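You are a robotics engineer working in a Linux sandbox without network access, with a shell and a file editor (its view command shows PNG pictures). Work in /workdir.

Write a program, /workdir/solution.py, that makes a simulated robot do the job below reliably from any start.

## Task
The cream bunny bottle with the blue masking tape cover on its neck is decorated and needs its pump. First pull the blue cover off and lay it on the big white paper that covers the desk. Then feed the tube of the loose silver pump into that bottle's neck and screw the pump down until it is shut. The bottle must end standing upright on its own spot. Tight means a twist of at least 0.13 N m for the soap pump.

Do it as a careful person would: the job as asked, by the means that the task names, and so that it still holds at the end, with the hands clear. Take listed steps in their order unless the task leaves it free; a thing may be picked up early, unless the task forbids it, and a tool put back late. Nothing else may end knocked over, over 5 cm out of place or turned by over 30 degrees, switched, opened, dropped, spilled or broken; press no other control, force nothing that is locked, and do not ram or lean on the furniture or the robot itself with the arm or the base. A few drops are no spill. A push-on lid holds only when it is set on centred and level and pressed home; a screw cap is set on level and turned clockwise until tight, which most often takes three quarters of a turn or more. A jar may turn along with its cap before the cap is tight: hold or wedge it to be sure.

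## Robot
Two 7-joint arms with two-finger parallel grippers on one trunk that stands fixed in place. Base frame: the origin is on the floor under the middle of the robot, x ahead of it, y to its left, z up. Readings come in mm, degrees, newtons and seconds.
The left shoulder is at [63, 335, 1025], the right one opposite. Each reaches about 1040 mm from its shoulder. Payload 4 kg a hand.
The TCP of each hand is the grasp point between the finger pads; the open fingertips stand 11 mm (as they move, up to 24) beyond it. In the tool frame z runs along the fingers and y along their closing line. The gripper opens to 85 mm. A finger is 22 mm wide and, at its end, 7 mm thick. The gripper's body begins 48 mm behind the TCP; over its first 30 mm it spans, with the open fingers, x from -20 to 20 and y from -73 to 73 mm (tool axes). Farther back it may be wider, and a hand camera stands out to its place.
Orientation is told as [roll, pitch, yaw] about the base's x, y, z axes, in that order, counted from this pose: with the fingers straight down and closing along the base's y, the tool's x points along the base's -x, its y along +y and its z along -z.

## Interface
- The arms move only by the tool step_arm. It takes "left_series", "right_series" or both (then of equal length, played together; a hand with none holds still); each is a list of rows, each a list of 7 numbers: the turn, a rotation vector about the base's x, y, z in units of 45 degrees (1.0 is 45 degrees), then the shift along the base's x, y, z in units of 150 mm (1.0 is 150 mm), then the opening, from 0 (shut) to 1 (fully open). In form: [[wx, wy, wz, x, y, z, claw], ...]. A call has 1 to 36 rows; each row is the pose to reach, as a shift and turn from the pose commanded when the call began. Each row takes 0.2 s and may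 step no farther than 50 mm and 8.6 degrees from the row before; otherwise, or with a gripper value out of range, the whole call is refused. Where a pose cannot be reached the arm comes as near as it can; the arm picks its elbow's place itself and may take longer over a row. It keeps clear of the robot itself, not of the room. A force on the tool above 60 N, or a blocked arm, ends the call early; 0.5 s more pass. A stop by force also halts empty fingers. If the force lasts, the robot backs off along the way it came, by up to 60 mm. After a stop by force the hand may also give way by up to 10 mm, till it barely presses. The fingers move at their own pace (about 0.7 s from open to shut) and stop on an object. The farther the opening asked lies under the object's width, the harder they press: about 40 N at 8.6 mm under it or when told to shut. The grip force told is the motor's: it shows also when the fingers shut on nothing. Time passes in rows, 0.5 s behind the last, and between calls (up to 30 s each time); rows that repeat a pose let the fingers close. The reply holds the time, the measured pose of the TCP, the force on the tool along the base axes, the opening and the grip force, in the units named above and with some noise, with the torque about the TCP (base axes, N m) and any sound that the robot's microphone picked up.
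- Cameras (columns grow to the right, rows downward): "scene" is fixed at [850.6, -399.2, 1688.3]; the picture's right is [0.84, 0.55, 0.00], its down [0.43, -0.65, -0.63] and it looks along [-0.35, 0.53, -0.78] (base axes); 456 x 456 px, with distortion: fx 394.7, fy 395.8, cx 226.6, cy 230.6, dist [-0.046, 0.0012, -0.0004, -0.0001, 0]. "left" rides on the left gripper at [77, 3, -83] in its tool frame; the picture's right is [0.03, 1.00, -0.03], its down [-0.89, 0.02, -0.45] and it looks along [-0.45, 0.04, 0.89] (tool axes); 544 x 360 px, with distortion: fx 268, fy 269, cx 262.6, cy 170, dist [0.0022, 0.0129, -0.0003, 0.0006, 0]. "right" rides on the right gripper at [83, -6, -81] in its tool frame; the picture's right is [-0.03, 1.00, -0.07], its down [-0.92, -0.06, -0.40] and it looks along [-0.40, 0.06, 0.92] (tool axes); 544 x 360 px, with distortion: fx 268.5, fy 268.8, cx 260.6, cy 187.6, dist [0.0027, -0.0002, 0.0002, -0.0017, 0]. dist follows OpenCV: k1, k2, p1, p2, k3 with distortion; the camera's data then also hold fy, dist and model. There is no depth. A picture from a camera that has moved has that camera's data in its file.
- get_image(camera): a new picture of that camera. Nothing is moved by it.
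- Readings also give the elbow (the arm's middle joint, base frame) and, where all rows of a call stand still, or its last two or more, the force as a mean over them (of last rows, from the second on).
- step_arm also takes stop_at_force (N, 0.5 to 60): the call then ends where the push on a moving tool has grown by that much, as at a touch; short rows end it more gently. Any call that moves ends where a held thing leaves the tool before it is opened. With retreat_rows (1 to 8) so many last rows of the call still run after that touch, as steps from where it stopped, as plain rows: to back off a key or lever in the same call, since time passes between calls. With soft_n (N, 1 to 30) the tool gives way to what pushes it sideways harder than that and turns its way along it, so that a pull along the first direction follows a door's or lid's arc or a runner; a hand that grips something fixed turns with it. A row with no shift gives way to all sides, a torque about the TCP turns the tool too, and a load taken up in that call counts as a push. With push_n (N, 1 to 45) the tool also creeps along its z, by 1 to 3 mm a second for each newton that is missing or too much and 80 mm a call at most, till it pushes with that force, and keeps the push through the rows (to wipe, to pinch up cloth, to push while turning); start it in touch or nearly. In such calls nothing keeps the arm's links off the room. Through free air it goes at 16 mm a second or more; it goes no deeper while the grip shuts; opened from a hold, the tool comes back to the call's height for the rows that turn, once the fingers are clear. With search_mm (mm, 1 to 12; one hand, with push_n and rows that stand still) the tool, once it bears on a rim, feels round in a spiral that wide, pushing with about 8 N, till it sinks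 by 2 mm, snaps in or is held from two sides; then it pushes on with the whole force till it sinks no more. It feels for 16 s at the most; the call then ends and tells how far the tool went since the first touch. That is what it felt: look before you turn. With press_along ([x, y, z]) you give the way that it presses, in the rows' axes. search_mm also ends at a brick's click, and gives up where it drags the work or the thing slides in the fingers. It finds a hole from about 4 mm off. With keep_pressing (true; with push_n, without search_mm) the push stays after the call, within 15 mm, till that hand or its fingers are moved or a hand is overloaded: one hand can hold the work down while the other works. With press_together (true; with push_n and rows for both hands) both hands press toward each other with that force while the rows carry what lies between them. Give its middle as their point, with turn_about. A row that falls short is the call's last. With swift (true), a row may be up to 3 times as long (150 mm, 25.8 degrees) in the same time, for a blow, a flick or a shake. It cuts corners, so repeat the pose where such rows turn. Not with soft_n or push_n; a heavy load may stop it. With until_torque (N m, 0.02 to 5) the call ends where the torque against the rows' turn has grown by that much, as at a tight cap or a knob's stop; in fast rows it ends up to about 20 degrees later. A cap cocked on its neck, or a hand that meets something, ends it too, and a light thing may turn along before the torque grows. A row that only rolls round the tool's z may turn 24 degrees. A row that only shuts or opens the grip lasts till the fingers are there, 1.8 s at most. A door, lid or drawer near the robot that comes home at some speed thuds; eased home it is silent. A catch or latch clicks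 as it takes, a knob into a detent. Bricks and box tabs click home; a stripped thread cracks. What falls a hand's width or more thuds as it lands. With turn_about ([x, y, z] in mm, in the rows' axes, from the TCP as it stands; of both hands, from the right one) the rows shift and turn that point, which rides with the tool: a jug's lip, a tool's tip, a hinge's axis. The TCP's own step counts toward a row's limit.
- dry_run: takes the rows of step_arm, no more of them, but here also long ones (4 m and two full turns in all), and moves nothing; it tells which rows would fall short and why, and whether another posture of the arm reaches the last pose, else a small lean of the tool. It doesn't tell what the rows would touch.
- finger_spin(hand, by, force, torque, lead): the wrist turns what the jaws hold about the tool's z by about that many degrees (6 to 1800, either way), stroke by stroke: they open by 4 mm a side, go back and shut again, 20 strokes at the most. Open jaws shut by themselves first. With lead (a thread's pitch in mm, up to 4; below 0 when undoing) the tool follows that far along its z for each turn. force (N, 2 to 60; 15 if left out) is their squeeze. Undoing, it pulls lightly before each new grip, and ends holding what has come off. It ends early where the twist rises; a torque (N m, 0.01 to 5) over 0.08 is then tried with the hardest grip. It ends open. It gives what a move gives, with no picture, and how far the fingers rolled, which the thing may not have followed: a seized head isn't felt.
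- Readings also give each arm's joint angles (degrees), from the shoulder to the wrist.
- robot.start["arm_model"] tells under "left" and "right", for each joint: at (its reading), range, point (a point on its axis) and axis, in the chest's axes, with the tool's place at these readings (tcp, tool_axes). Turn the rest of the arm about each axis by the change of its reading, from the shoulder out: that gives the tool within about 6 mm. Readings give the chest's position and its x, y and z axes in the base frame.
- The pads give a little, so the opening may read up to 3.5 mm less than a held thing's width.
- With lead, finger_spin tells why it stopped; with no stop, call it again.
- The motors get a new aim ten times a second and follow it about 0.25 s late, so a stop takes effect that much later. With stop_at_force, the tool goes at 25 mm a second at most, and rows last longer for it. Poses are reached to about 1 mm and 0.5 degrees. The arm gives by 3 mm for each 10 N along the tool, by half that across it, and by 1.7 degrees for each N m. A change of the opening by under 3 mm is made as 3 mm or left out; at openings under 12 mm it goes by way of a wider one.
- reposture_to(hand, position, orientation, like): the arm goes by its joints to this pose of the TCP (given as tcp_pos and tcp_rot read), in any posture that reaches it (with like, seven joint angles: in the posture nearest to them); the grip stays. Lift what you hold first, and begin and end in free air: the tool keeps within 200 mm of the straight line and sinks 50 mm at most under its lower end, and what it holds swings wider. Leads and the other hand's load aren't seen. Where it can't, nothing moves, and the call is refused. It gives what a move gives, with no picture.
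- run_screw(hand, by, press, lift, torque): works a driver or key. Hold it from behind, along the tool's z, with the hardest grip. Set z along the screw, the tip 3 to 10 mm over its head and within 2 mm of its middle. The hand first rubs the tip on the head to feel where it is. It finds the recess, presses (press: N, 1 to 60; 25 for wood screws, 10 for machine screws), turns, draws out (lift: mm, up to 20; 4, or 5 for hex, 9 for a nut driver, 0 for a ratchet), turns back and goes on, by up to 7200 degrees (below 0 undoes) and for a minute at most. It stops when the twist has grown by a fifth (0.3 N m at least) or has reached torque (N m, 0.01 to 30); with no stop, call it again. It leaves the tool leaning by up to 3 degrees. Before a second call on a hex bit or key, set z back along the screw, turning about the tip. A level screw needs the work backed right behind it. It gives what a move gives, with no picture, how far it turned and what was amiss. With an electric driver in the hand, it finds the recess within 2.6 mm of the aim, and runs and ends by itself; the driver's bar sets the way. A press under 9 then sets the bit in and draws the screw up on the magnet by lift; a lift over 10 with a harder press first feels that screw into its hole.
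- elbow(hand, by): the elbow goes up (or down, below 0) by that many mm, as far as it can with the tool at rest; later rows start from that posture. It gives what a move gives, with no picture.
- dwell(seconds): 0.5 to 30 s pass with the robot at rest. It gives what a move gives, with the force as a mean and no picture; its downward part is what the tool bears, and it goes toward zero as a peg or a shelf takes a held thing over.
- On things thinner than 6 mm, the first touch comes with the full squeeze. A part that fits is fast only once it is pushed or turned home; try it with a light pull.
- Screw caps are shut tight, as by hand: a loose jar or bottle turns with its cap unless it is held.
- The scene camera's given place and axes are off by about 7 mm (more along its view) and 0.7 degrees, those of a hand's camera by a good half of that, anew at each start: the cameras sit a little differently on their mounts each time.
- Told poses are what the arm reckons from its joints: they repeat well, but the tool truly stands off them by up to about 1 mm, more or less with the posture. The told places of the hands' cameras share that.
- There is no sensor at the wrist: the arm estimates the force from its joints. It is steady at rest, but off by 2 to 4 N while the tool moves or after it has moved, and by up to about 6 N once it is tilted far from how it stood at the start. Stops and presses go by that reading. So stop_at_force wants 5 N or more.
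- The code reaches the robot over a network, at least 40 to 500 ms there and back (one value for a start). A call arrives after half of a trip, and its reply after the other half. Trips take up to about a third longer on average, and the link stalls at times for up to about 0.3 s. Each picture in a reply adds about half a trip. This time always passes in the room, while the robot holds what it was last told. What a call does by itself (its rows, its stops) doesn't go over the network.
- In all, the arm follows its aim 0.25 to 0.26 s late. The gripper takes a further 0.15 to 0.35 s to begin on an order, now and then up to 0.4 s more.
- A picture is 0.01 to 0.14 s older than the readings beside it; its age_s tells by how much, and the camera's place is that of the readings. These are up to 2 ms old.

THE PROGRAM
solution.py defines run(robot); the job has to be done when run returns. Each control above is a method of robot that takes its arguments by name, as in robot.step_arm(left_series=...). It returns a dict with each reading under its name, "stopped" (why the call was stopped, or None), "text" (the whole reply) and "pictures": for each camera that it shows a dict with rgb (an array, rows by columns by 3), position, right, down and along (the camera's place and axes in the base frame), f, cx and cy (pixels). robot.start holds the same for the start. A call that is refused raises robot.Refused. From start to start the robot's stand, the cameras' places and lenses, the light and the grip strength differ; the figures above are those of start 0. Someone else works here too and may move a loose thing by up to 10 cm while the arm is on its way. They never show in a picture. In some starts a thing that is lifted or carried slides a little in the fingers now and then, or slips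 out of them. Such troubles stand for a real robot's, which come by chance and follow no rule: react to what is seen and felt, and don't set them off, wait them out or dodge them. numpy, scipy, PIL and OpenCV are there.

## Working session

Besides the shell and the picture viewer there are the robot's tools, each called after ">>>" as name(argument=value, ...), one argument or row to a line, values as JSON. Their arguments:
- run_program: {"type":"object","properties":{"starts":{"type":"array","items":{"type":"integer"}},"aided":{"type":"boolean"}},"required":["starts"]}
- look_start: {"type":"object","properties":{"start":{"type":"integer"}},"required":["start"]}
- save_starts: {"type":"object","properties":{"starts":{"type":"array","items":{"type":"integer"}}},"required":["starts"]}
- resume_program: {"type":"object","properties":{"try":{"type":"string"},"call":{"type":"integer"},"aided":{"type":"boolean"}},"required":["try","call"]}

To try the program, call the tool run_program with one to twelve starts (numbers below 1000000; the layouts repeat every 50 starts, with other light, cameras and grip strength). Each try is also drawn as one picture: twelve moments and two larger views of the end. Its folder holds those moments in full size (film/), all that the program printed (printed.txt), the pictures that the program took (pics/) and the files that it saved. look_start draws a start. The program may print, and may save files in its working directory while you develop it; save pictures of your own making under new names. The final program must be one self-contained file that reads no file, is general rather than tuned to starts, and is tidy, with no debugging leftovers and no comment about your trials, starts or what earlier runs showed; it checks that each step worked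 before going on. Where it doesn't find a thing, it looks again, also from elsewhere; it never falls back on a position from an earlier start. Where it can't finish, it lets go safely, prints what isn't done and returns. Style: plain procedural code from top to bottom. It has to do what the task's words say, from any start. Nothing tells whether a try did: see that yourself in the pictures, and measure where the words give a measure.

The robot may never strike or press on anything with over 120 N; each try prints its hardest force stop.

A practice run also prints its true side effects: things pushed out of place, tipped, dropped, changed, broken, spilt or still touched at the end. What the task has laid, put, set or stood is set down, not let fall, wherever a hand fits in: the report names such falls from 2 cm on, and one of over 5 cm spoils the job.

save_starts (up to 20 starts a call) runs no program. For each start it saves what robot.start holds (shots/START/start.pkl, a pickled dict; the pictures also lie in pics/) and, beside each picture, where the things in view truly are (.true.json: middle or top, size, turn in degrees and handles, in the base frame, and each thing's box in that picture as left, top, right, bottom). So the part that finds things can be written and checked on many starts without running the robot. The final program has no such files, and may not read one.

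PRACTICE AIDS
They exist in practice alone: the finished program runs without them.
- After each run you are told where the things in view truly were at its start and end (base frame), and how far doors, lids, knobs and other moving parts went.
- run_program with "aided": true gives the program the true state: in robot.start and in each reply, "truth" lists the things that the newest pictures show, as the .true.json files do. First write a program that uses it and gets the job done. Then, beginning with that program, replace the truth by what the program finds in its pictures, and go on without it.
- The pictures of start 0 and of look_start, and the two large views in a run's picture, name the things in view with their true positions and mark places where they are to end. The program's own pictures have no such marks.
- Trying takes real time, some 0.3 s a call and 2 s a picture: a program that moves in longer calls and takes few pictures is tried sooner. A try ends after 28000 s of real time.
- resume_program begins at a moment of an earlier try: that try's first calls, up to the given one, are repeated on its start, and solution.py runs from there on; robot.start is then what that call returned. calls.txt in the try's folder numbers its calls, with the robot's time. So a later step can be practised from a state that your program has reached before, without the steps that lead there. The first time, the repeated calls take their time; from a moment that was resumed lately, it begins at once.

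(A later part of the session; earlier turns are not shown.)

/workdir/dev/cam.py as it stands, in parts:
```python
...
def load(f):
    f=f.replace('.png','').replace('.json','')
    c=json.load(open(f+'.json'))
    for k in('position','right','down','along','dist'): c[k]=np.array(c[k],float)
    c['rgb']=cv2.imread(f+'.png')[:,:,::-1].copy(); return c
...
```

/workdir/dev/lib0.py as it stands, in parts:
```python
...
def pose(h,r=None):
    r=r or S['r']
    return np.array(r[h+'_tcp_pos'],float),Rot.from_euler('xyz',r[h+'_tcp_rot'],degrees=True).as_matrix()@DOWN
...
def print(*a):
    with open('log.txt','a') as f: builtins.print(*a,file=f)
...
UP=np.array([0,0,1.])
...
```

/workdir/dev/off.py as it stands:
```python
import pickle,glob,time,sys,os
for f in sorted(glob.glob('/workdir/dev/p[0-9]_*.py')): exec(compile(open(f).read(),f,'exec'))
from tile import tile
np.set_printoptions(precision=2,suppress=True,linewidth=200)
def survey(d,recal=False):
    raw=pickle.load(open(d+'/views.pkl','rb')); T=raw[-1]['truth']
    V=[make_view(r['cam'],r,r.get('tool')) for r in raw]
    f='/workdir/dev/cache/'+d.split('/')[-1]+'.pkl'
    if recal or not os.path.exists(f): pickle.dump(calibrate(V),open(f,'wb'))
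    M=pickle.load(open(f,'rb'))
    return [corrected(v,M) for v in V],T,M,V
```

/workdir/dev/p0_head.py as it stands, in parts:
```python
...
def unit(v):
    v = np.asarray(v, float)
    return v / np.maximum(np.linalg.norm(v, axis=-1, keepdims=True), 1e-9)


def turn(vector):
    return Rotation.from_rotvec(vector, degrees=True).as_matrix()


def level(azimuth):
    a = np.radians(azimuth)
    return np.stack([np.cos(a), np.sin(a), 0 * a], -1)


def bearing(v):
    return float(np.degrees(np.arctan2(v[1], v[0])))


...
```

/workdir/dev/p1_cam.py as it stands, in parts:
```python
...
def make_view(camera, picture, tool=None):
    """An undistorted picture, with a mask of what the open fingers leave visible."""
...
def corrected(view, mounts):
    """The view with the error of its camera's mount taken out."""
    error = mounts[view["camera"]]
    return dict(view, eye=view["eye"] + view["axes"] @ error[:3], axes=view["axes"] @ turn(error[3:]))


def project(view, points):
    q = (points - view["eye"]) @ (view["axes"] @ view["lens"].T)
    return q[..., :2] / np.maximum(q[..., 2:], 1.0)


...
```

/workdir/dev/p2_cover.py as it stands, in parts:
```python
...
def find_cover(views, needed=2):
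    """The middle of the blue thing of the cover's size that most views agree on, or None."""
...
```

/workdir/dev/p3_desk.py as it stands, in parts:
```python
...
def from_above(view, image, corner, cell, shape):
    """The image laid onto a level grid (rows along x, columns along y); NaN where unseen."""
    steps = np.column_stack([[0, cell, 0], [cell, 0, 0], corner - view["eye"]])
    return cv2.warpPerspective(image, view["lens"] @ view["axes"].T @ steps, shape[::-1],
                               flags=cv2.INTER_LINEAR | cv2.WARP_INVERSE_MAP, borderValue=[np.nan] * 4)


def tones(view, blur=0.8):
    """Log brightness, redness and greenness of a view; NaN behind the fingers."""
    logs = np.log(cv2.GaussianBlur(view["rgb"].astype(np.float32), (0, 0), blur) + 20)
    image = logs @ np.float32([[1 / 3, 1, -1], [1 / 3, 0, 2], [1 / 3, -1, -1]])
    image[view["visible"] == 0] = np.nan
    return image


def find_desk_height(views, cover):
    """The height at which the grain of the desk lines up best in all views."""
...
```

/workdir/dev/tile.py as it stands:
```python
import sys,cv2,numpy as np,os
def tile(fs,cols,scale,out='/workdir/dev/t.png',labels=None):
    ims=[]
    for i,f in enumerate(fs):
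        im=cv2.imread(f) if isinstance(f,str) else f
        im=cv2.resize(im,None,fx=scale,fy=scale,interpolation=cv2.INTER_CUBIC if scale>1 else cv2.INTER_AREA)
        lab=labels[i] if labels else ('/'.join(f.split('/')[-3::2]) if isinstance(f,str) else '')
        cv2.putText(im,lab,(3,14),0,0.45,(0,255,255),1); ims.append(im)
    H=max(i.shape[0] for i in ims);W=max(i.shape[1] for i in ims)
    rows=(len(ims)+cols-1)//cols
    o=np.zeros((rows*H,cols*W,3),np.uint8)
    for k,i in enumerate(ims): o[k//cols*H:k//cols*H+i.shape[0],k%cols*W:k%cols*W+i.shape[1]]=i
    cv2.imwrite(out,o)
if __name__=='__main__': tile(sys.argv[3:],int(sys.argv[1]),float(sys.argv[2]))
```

View /workdir/dev/t.png

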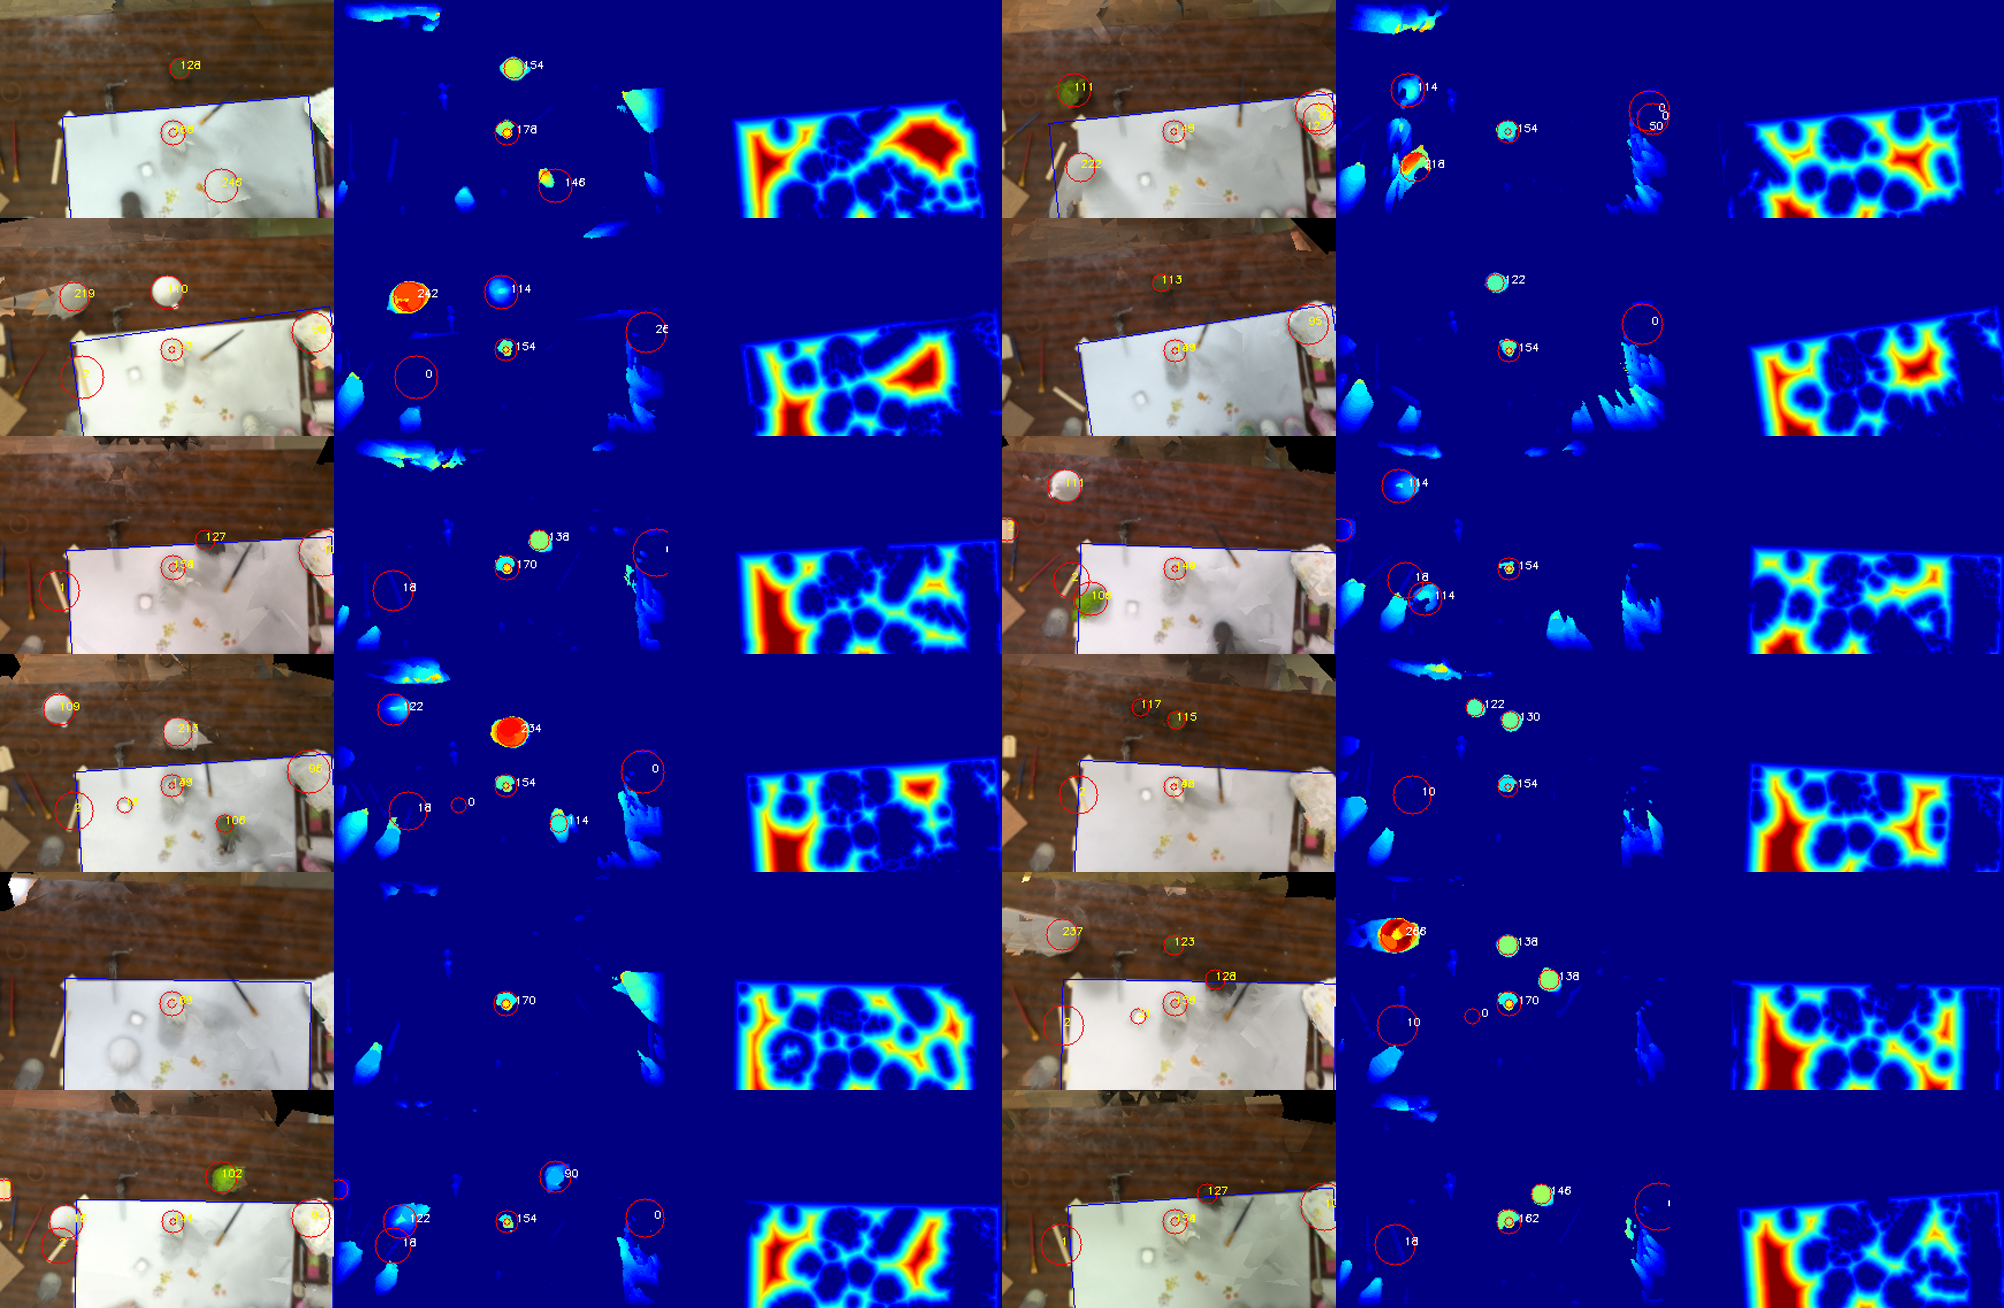

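```bash
cd /workdir && python3 dev/tile.py 3 1.2 runs/005_start1/pics/{002_right,004_right,007_right,012_left,015_left}.png runs/007_start45/pics/{011_right,034_right,037_right,043_right,045_right,048_right,050_right}.png
```

```text
(no output)
```

View /workdir/dev/t.png

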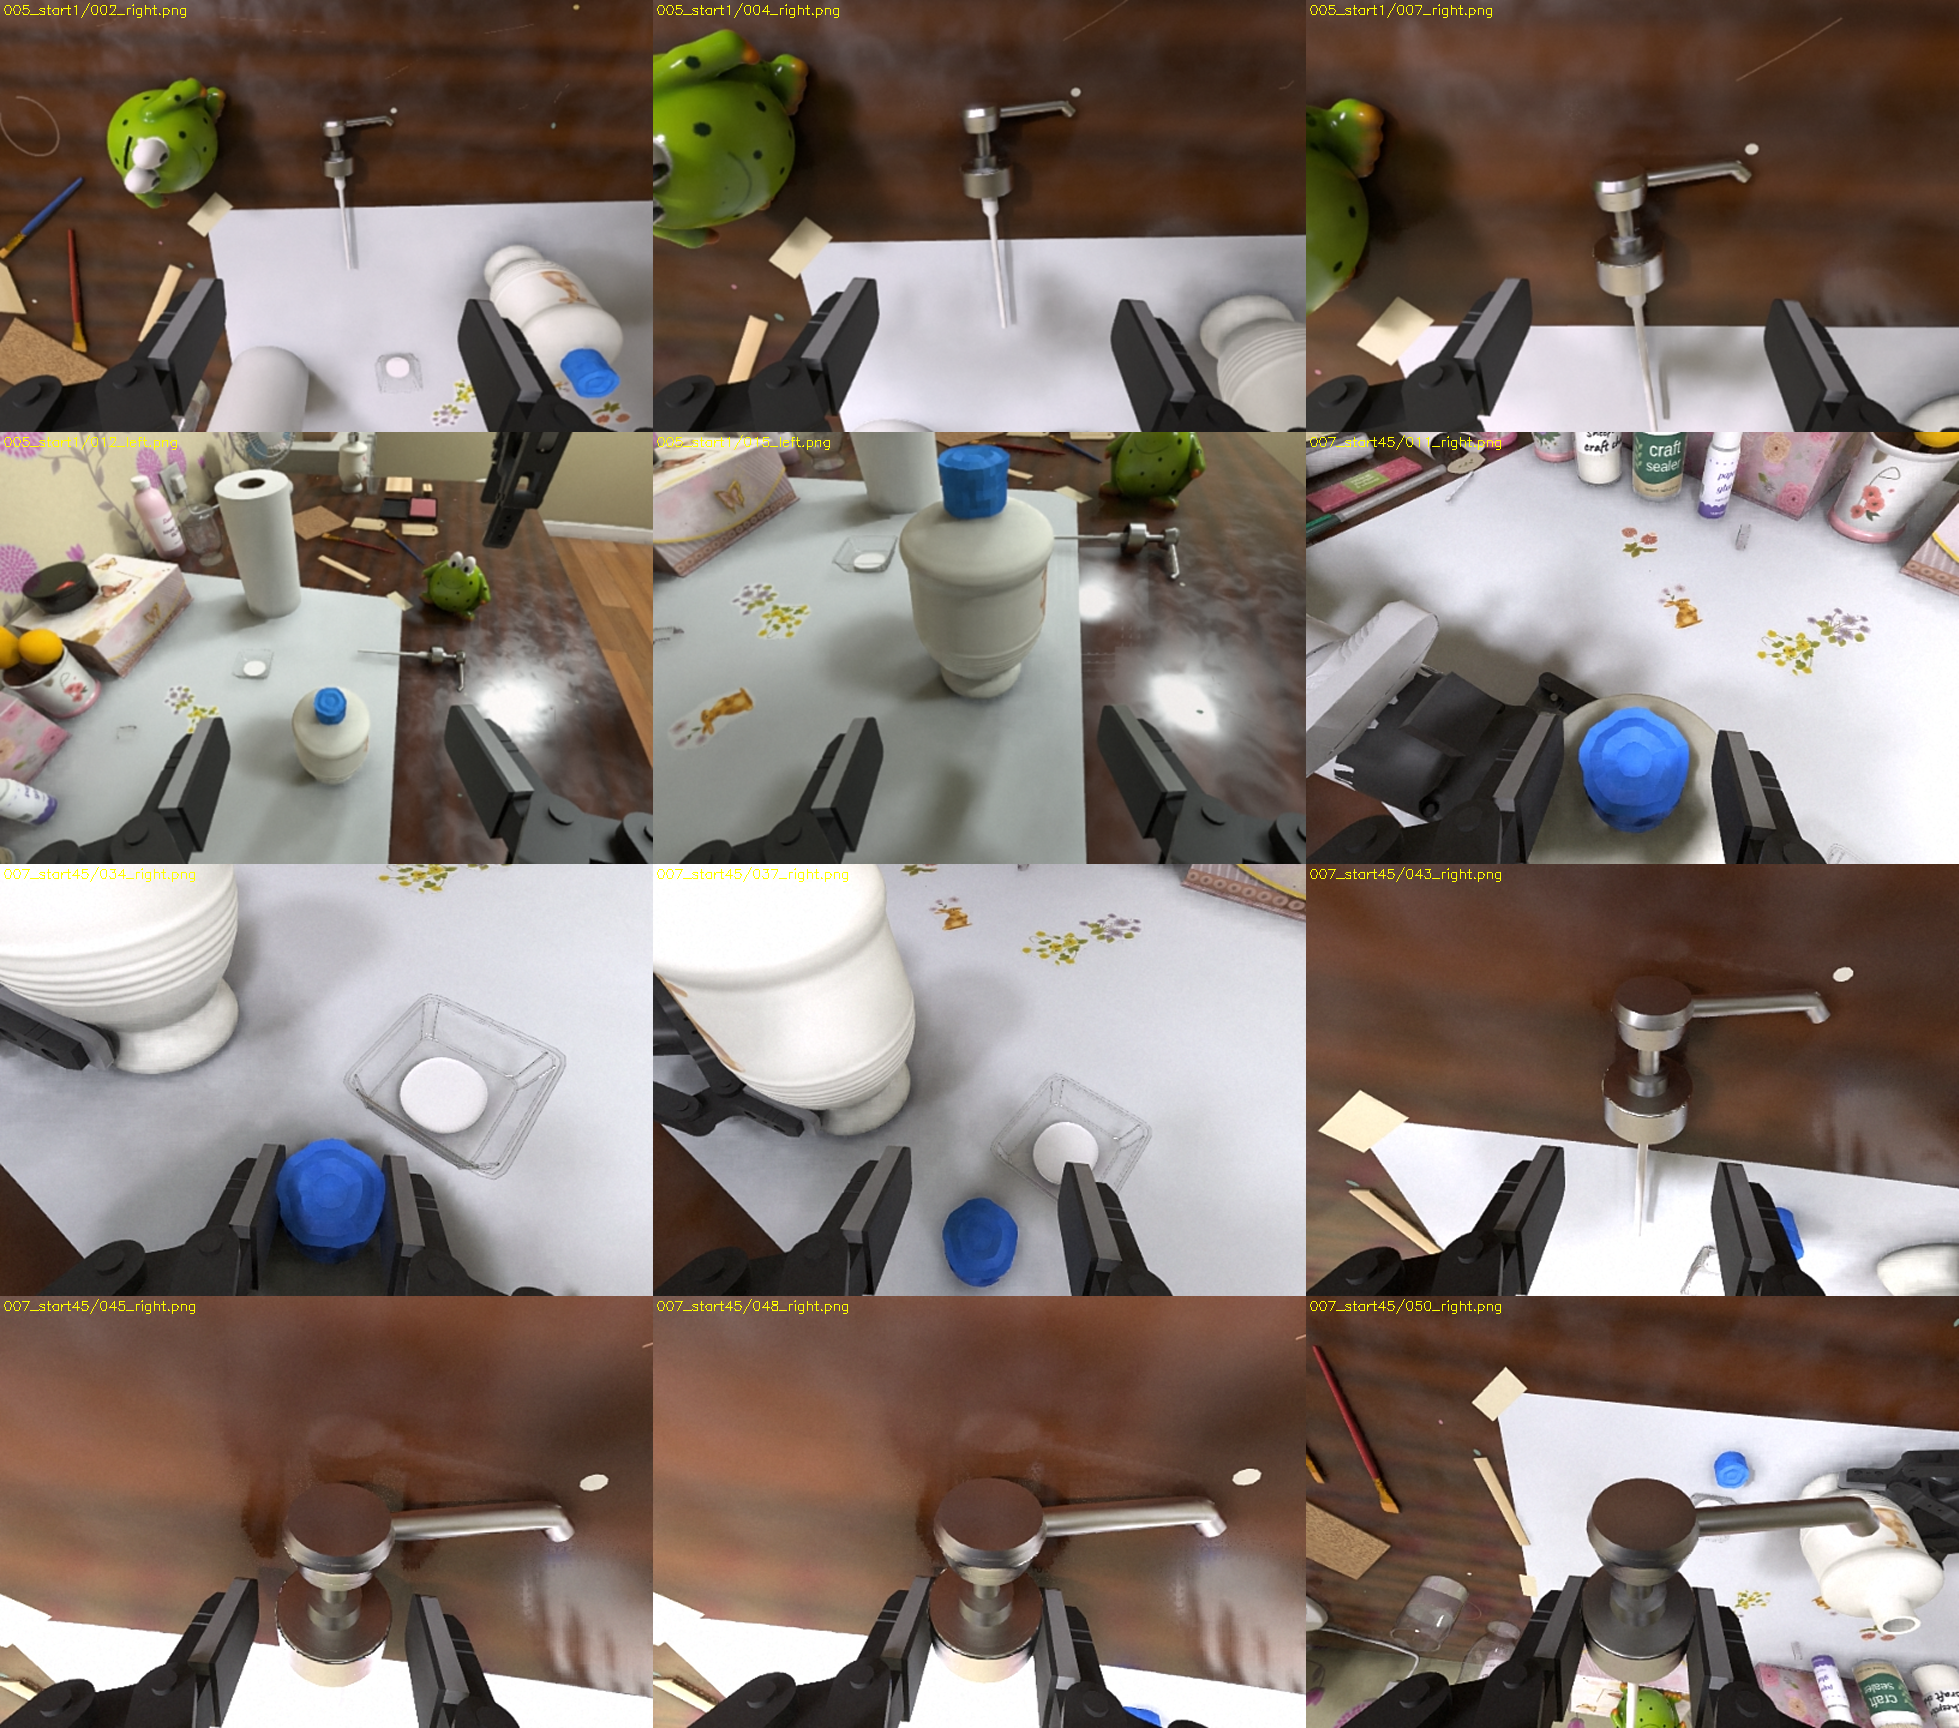

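```bash
cd /workdir && cat > dev/p4_shape.py <<'E'
# ---------------------------------------------------------------- fitting shapes to edges

# Rods (from, to, radius). The pump counts from the middle of its collar, with its
# spout along x and its head up z; the bottle counts from the middle of its mouth.
COLLAR = [((0, 0, -7.7), (0, 0, 7.7), 13.5)]
HEAD = [((0, 0, 7.7), (0, 0, 15), 5.5), ((0, 0, 15), (0, 0, 30), 3), ((0, 0, 33), (0, 0, 43), 9.25)]
SPOUT = [((9, 0, 38), (47, 0, 38), 2.3)]
TUBE = [((0, 0, -22), (0, 0, -7.7), 4.7), ((0, 0, -117.5), (0, 0, -22), 2.25)]
PUMP = COLLAR + HEAD + SPOUT + TUBE


def edge_field(view):
    """Edge strength (0 to 1) times the cosine and sine of twice the edge's normal angle."""
    if "edges" not in view:
        image = tones(view, 0.7) * np.float32([1, 0.6, 0.4])
        gx, gy = cv2.Sobel(image, -1, 1, 0), cv2.Sobel(image, -1, 0, 1)
        field = np.dstack([(gx * gx - gy * gy).sum(2), (2 * gx * gy).sum(2)])
        view["edges"] = np.nan_to_num(field / ((gx * gx + gy * gy).sum(2, keepdims=True) + 0.06))
    return view["edges"]


def outline(rods, eye):
    """Points and tangents of the sides and rims of rods that an eye can see."""
    points, tangents = [], []
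    for start, end, radius in rods:
        axis, length = unit(end - start), np.linalg.norm(end - start)
        side = np.cross(axis, eye - start)
        front, sine = unit(np.cross(side, axis)), min(1.0, radius / np.linalg.norm(side))
        for sign in (-1, 1):
            line = np.linspace(start, end, int(length / 1.5) + 2)[1:-1]
            points.append(line + radius * (sine * front + sign * np.sqrt(1 - sine ** 2) * unit(side)))
            tangents.append(np.tile(axis, (len(line), 1)))
        if radius > 6:
            spokes = level(np.linspace(0, 360, int(4 * radius), endpoint=False)) @ [front, unit(side), axis]
            points += [start + radius * spokes, end + radius * spokes]
            tangents += [np.cross(axis, spokes)] * 2
    points, tangents = np.vstack(points), np.vstack(tangents)
    sight = points[:, None] + unit(eye - points)[:, None] * np.arange(1.0, 130.0, 1.5)[:, None]
    clear = np.ones(len(points), bool)
    for start, end, radius in rods:
        along = (sight - start) @ unit(end - start)
        within = ((sight - start) ** 2).sum(2) - along ** 2 < (radius - 0.15) ** 2
        clear &= ~(within & (along > 0) & (along < np.linalg.norm(end - start))).any(1)
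    return points[clear], tangents[clear]


def edge_support(views, rods, size, place, axes, changes=np.zeros((1, 6)), blur=0.7):
    """How well the pictures show the outline, for each small change (shift, turn) of its pose."""
    rods = [(np.multiply(a, size), np.multiply(b, size), radius * size) for a, b, radius in rods]
    total, count = np.zeros(len(changes)), 0
    for view in views:
        points, tangents = (each @ axes.T for each in outline(rods, (view["eye"] - place) @ axes))
        pixels = project(view, place + points)
        shown = ndimage.map_coordinates(view["visible"], pixels.T[::-1], order=0) > 0
        if shown.any():
            du, dv = unit(project(view, place + points + tangents) - pixels)[shown].T
            moved = place + changes[:, None, :3] + points[shown] @ turn(-changes[:, 3:])
            found = cv2.remap(cv2.GaussianBlur(edge_field(view), (0, 0), blur),
                              project(view, moved).astype(np.float32), None, cv2.INTER_LINEAR)
            total += found[..., 0] @ (dv * dv - du * du) - found[..., 1] @ (2 * du * dv)
        count += max(shown.sum(), 0.5 * len(shown), 1)
    return total / count


def fit_shape(views, rods, size, place, axes, shifts=(), turns=()):
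    """The pose, within about the given shifts and turns, that the pictures support best."""
    freedoms = np.array([[*s, 0, 0, 0] for s in shifts] + [[0, 0, 0, *t] for t in turns], float)
    random = np.random.default_rng(0)
    state, spread = np.zeros(len(freedoms)), np.eye(len(freedoms))
    for blur in np.geomspace(2.0, 0.6, 10):
        steps = random.multivariate_normal(0 * state, spread, 500)
        merit = edge_support(views, rods, size, place, axes, steps @ freedoms, blur)
        best = steps[np.argsort(merit - 0.003 * ((state + steps) ** 2).sum(1))[-30:]]
        step, spread = best[-10:].mean(0), 0.2 * spread + np.atleast_2d(np.cov(best.T))
        state, place, axes = state + step, place + (step @ freedoms)[:3], turn((step @ freedoms)[3:]) @ axes
    return place, axes, edge_support(views, rods, size, place, axes)[0]


def lying_axes(azimuth, side):
    """Axes of the pump lying with its tube toward azimuth and its spout to the left (1) or right (-1)."""
    z = unit(0.02 * UP - level(azimuth))
    y = unit(np.cross(z, level(azimuth + 90 * side) - 0.2 * UP))
    return np.column_stack([np.cross(y, z), y, z])


def fit_lying_pump(views, size, place, axes, slack):
    """The lying pump's pose, and how sure it is that all its parts are there."""
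    place, axes, _ = fit_shape(views, PUMP, size, place, axes, slack * np.eye(3)[:2], [slack * UP])
    parts = [edge_support(views, part, size, place, axes)[0] for part in (COLLAR, HEAD, SPOUT, TUBE)]
    return place, axes, float(np.prod(np.maximum(parts, 0.02)) ** 0.25)


def find_lying_pump(views, size, centre, span):
    """Search the desk within span of centre for the pump's outline, in every direction."""
    cell, count = 2.0, int(span)
    corner = centre + [-span, -span, 14.3 * size]
    field, seen = 0, 0
    for view in views:
        flat = from_above(view, tones(view), corner, cell, (count, count)) * np.float32([1, 0.6, 0.4])
        gx, gy = cv2.Sobel(flat, -1, 0, 1), cv2.Sobel(flat, -1, 1, 0)
        edges = ((gx + 1j * gy) ** 2).sum(2) * (1 / ((gx * gx + gy * gy).sum(2) + 0.15))
        field, seen = field + np.nan_to_num(edges), seen + np.isfinite(edges)
    padded = (count + 80, count + 80)
    spectrum = np.fft.fft2(field / np.maximum(seen, 0.4 * len(views)), padded)
    best, poses = np.zeros((count, count)), np.zeros((count, count, 2))
    for azimuth, side in itertools.product(range(0, 360, 5), (-1, 1)):
        axes, match = lying_axes(azimuth, side), 1
        for part in (COLLAR + HEAD, SPOUT, TUBE):
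            rods = [(np.multiply(a, size), np.multiply(b, size), radius * size) for a, b, radius in part]
            points, tangents = (each @ axes.T for each in outline(rods, 500 * UP @ axes))
            stencil = np.zeros(padded, complex)
            np.add.at(stencil, tuple(np.rint(-points.T[:2] / cell).astype(int)), -(tangents @ [1, -1j, 0]) ** 2)
            match = match * np.maximum(np.fft.ifft2(spectrum * np.fft.fft2(stencil)).real[:count, :count] / len(points), 0.02)
        poses[match > best] = azimuth, side
        best = np.maximum(best, match)
    peaks = np.argwhere(best == ndimage.maximum_filter(best, 9))
    peaks = peaks[np.argsort(-best[tuple(peaks.T)])[:5]]
    fits = [fit_lying_pump(views, size, corner + [i * cell, j * cell, 0], lying_axes(*poses[i, j]), 2.5) for i, j in peaks]
    print([(round(best[i,j]**(1/3),2),round(f[2],2)) for (i,j),f in zip(peaks,fits)])
    return max(fits, key=lambda fit: fit[2])


E
cat >> dev/off.py <<'E'
def draw(v,rods,size,place,axes,zoom=3,half=60,col=(0,255,0)):
    rr=[(np.multiply(a, size), np.multiply(b, size), radius * size) for a, b, radius in rods]
    p,_=outline(rr,(v['eye']-place)@axes); px=project(v,place+p@axes.T); c=np.clip((px.min(0)+px.max(0))/2,0,[544,360])
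    A=np.array([[zoom,0,(half-c[0])*zoom],[0,zoom,(half-c[1])*zoom]],float)
    im=cv2.warpAffine(v['rgb'][:,:,::-1].copy(),A,(int(2*half*zoom),)*2,flags=cv2.INTER_CUBIC)
    for q in px@A[:,:2].T+A[:,2]: cv2.circle(im,tuple(int(x) for x in np.rint(q)),1,col,-1)
    return im
def true_pump(T):
    s=T['soap dispenser bottle']['size'][2]/145; a=-unit(T['soap pump plunger']['axis'])
    return np.array(T['soap pump']['centre'])+50*s*a,a
E
cat > dev/a8.py <<'E'
from off import *
outs=[]
for st in sys.argv[1:]:
    V,T,M,_=survey('/workdir/runs/012_start'+st)
    c=find_cover(V); z=find_desk_height(V,c); s=(c[2]-z)/139; t=time.time()
    p,A,sc=find_lying_pump(V,s,np.array([c[0]-100,c[1]-120,z]),320)
    tp,ta=true_pump(T)
    print(st,'%.1f'%(time.time()-t),p-tp,'%.1f'%(bearing(-A[:,2])-bearing(-ta)),round(sc,2))
    outs+=[draw(V[i],PUMP,s,p,A,2.5) for i in(1,10,14)]
tile(outs,6,1)
E
cd dev && python3 a8.py 0 1 6 9 10 12 14 24 29 40 49 110 2>&1 | grep -v Warn
```

```text
[(np.float64(0.27), 0.33), (np.float64(0.19), 0.11), (np.float64(0.18), 0.1), (np.float64(0.17), 0.11), (np.float64(0.16), 0.11)]
0 18.8 [-3.1  -0.47 -1.24] -0.2 0.33
[(np.float64(0.31), 0.34), (np.float64(0.25), 0.18), (np.float64(0.21), 0.13), (np.float64(0.21), 0.15), (np.float64(0.16), 0.14)]
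1 15.9 [-1.69 -0.2  -0.21] 0.0 0.34
[(np.float64(0.28), 0.33), (np.float64(0.21), 0.13), (np.float64(0.21), 0.17), (np.float64(0.19), 0.12), (np.float64(0.17), 0.12)]
6 15.7 [-2.38 -0.47 -1.06] -0.0 0.33
[(np.float64(0.29), 0.29), (np.float64(0.22), 0.13), (np.float64(0.22), 0.16), (np.float64(0.2), 0.13), (np.float64(0.17), 0.13)]
9 15.7 [-3.59 -0.94 -1.28] -0.4 0.29
[(np.float64(0.33), 0.35), (np.float64(0.26), 0.15), (np.float64(0.2), 0.11), (np.float64(0.19), 0.14), (np.float64(0.17), 0.09)]
10 17.5 [-1.67  0.03 -2.1 ] -0.4 0.35
[(np.float64(0.29), 0.32), (np.float64(0.24), 0.17), (np.float64(0.2), 0.13), (np.float64(0.17), 0.11), (np.float64(0.16), 0.12)]
12 15.4 [-2.99 -1.06 -1.21] -0.5 0.32
[(np.float64(0.28), 0.33), (np.float64(0.25), 0.16), (np.float64(0.22), 0.18), (np.float64(0.2), 0.13), (np.float64(0.19), 0.14)]
14 15.3 [-2.38 -0.91 -0.87] 0.1 0.33
[(np.float64(0.3), 0.33), (np.float64(0.24), 0.18), (np.float64(0.22), 0.15), (np.float64(0.21), 0.14), (np.float64(0.21), 0.17)]
24 14.6 [-3.58  0.41 -0.08] -0.4 0.33
[(np.float64(0.28), 0.29), (np.float64(0.21), 0.11), (np.float64(0.19), 0.11), (np.float64(0.18), 0.11), (np.float64(0.17), 0.09)]
29 18.5 [-3.46 -0.59 -2.9 ] -0.0 0.29
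[(np.float64(0.3), 0.33), (np.float64(0.23), 0.15), (np.float64(0.19), 0.13), (np.float64(0.17), 0.14), (np.float64(0.15), 0.11)]
40 16.8 [-2.53  1.19  0.85] -0.1 0.33
[(np.float64(0.29), 0.33), (np.float64(0.25), 0.18), (np.float64(0.21), 0.15), (np.float64(0.21), 0.14), (np.float64(0.17), 0.14)]
49 14.9 [-2.43  0.04 -0.74] 0.1 0.33
[(np.float64(0.32), 0.34), (np.float64(0.25), 0.16), (np.float64(0.21), 0.13), (np.float64(0.18), 0.12), (np.float64(0.16), 0.1)]
110 15.5 [-2.08 -0.1  -0.39] -0.1 0.34
```

View /workdir/dev/t.png

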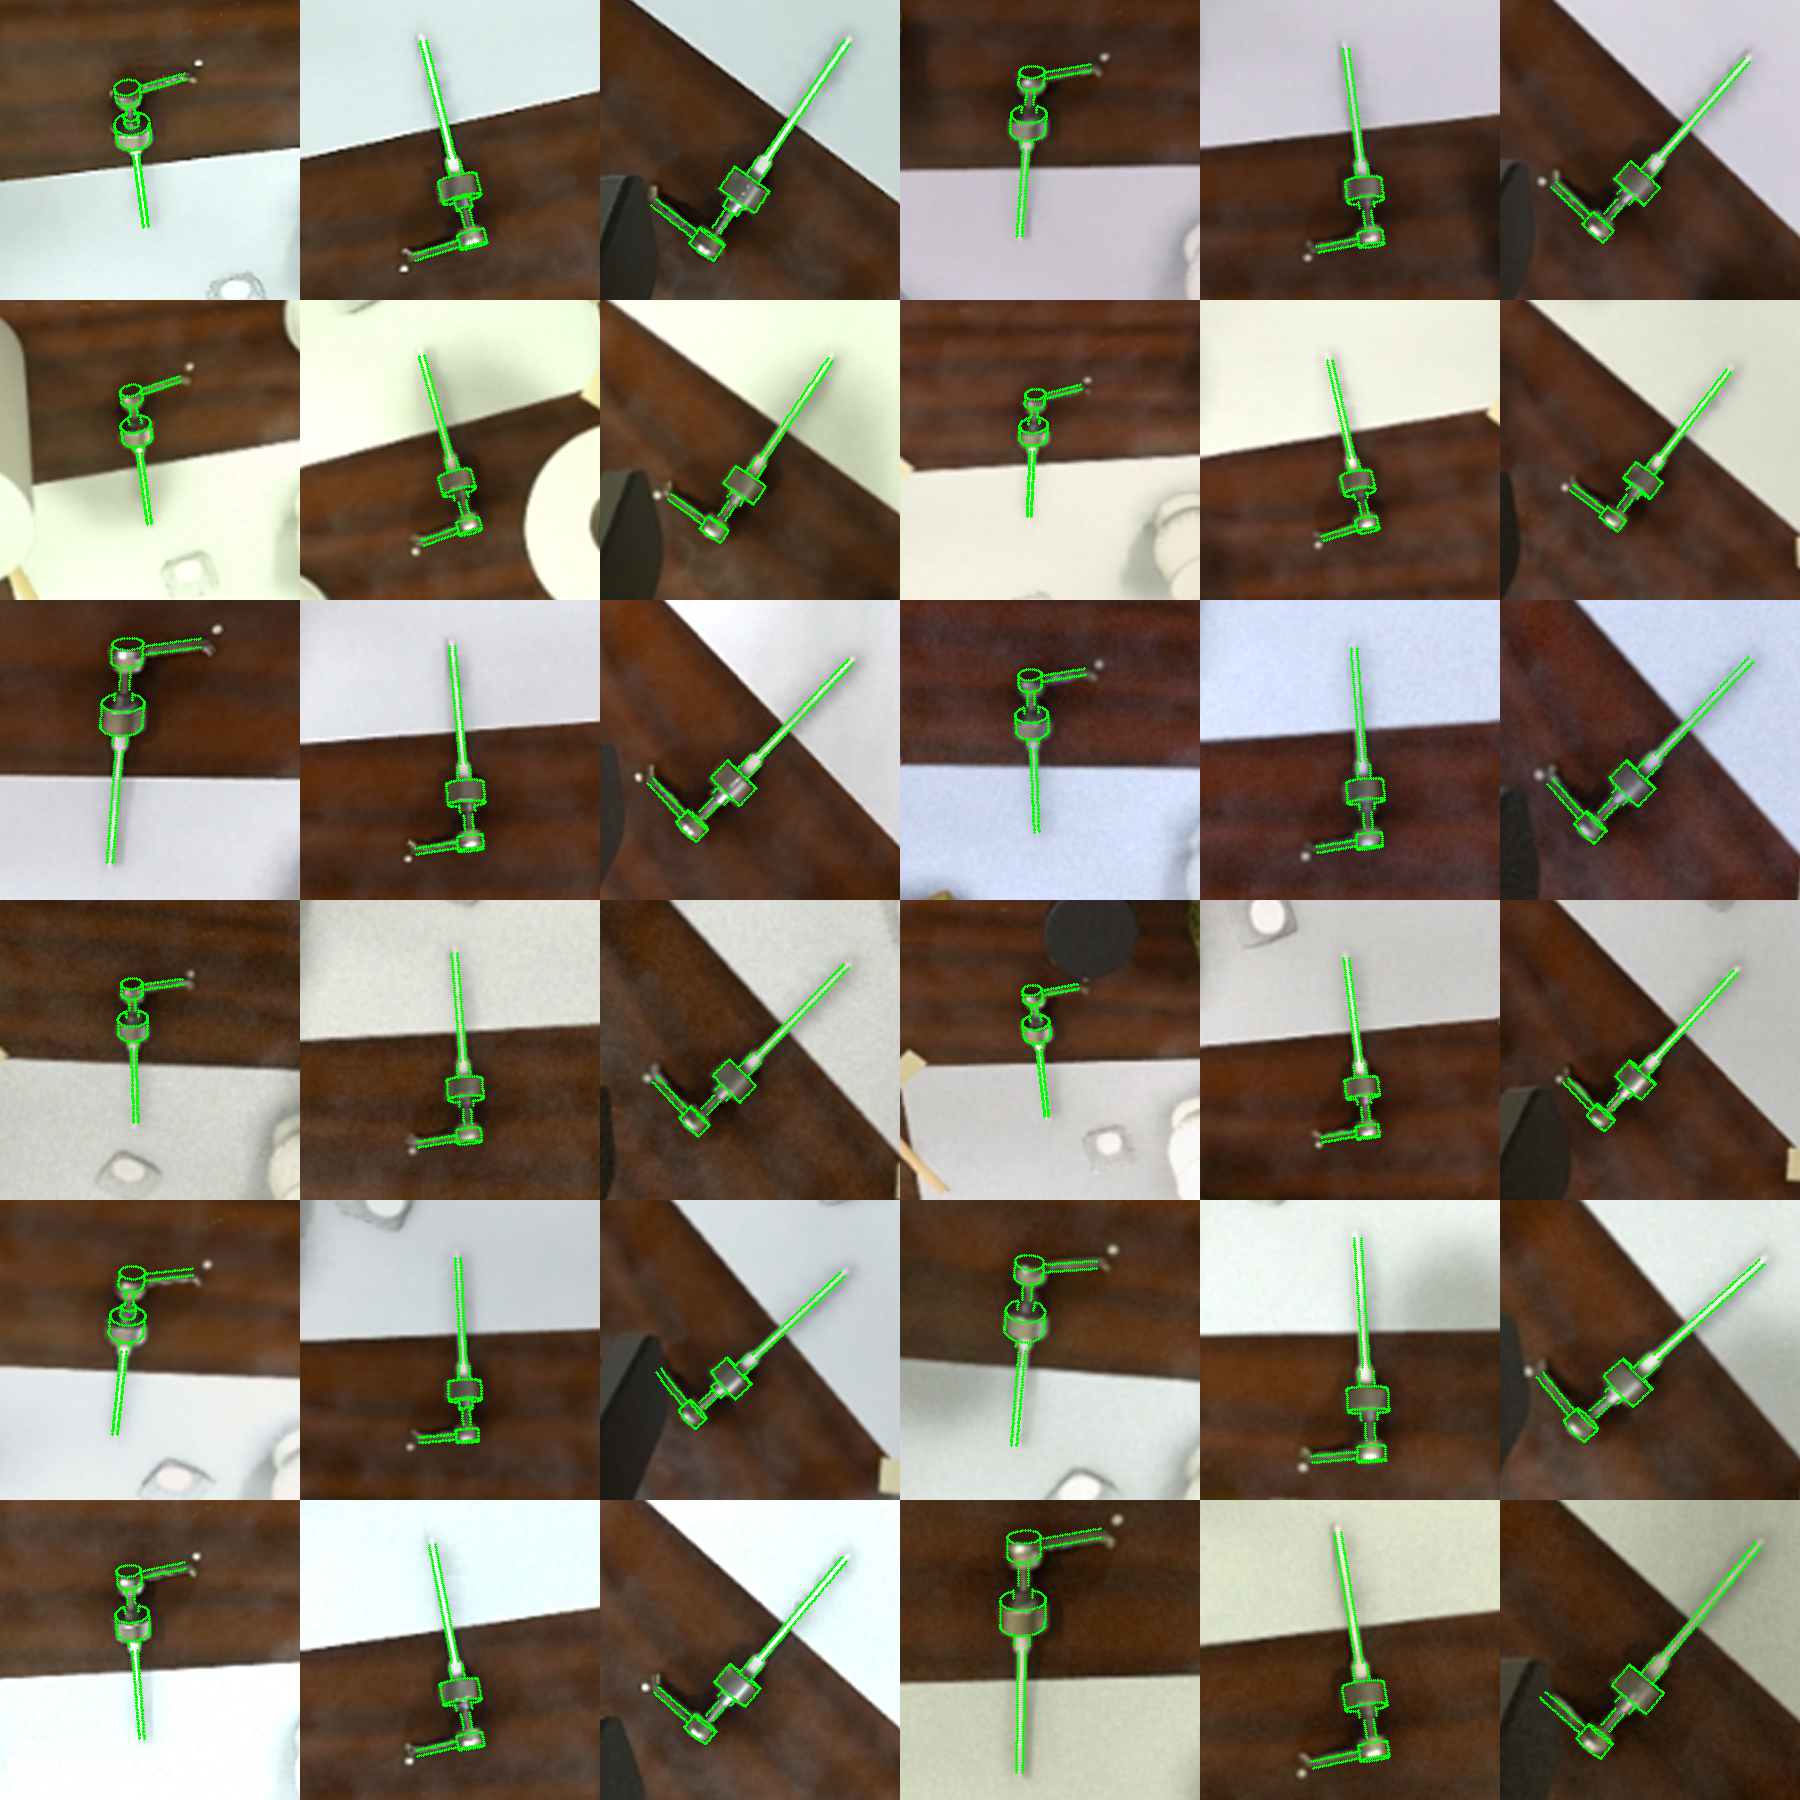

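```bash
cd /workdir && cat >> dev/off.py <<'E'
import json
def loadpic(f,M=None):
    j=json.load(open(f[:-4]+'.json')); j['rgb']=cv2.imread(f)[:,:,::-1].copy()
    cam=f[:-4].split('_')[-1]; v=make_view(cam,j)
    return corrected(v,M) if M else v
E
cat > dev/a9.py <<'E'
from off import *
V,T,M,_=survey('/workdir/runs/012_start1')
c=find_cover(V); z=find_desk_height(V,c); s=(c[2]-z)/139
tp,ta=true_pump(T)
W=[loadpic('/workdir/runs/005_start1/pics/'+n+'.png',M) for n in('002_right','004_right','007_right','012_left','015_left')]
p,A,sc=fit_shape(V+W*2,PUMP,s,tp,lying_axes(bearing(-ta),1),2*np.eye(3),2*np.eye(3))
print(p-tp,p[2]-z,A,sc)
outs=[draw(W[1],PUMP,s,p,A,4.5,105),draw(W[2],COLLAR+HEAD+SPOUT,s,p,A,6,78),draw(W[4],PUMP[:-1],s,p,A,10,47),draw(V[14],PUMP,s,p,A,8,59)]
tile(outs,2,1)
E
cd dev && python3 a9.py 2>&1 | grep -v Warn
```

```text
[-2.22 -0.04  1.2 ] 15.710580783244723 [[-0.16  0.01 -0.99]
 [ 0.97 -0.21 -0.16]
 [-0.21 -0.98  0.03]] 0.42308173845965735
```

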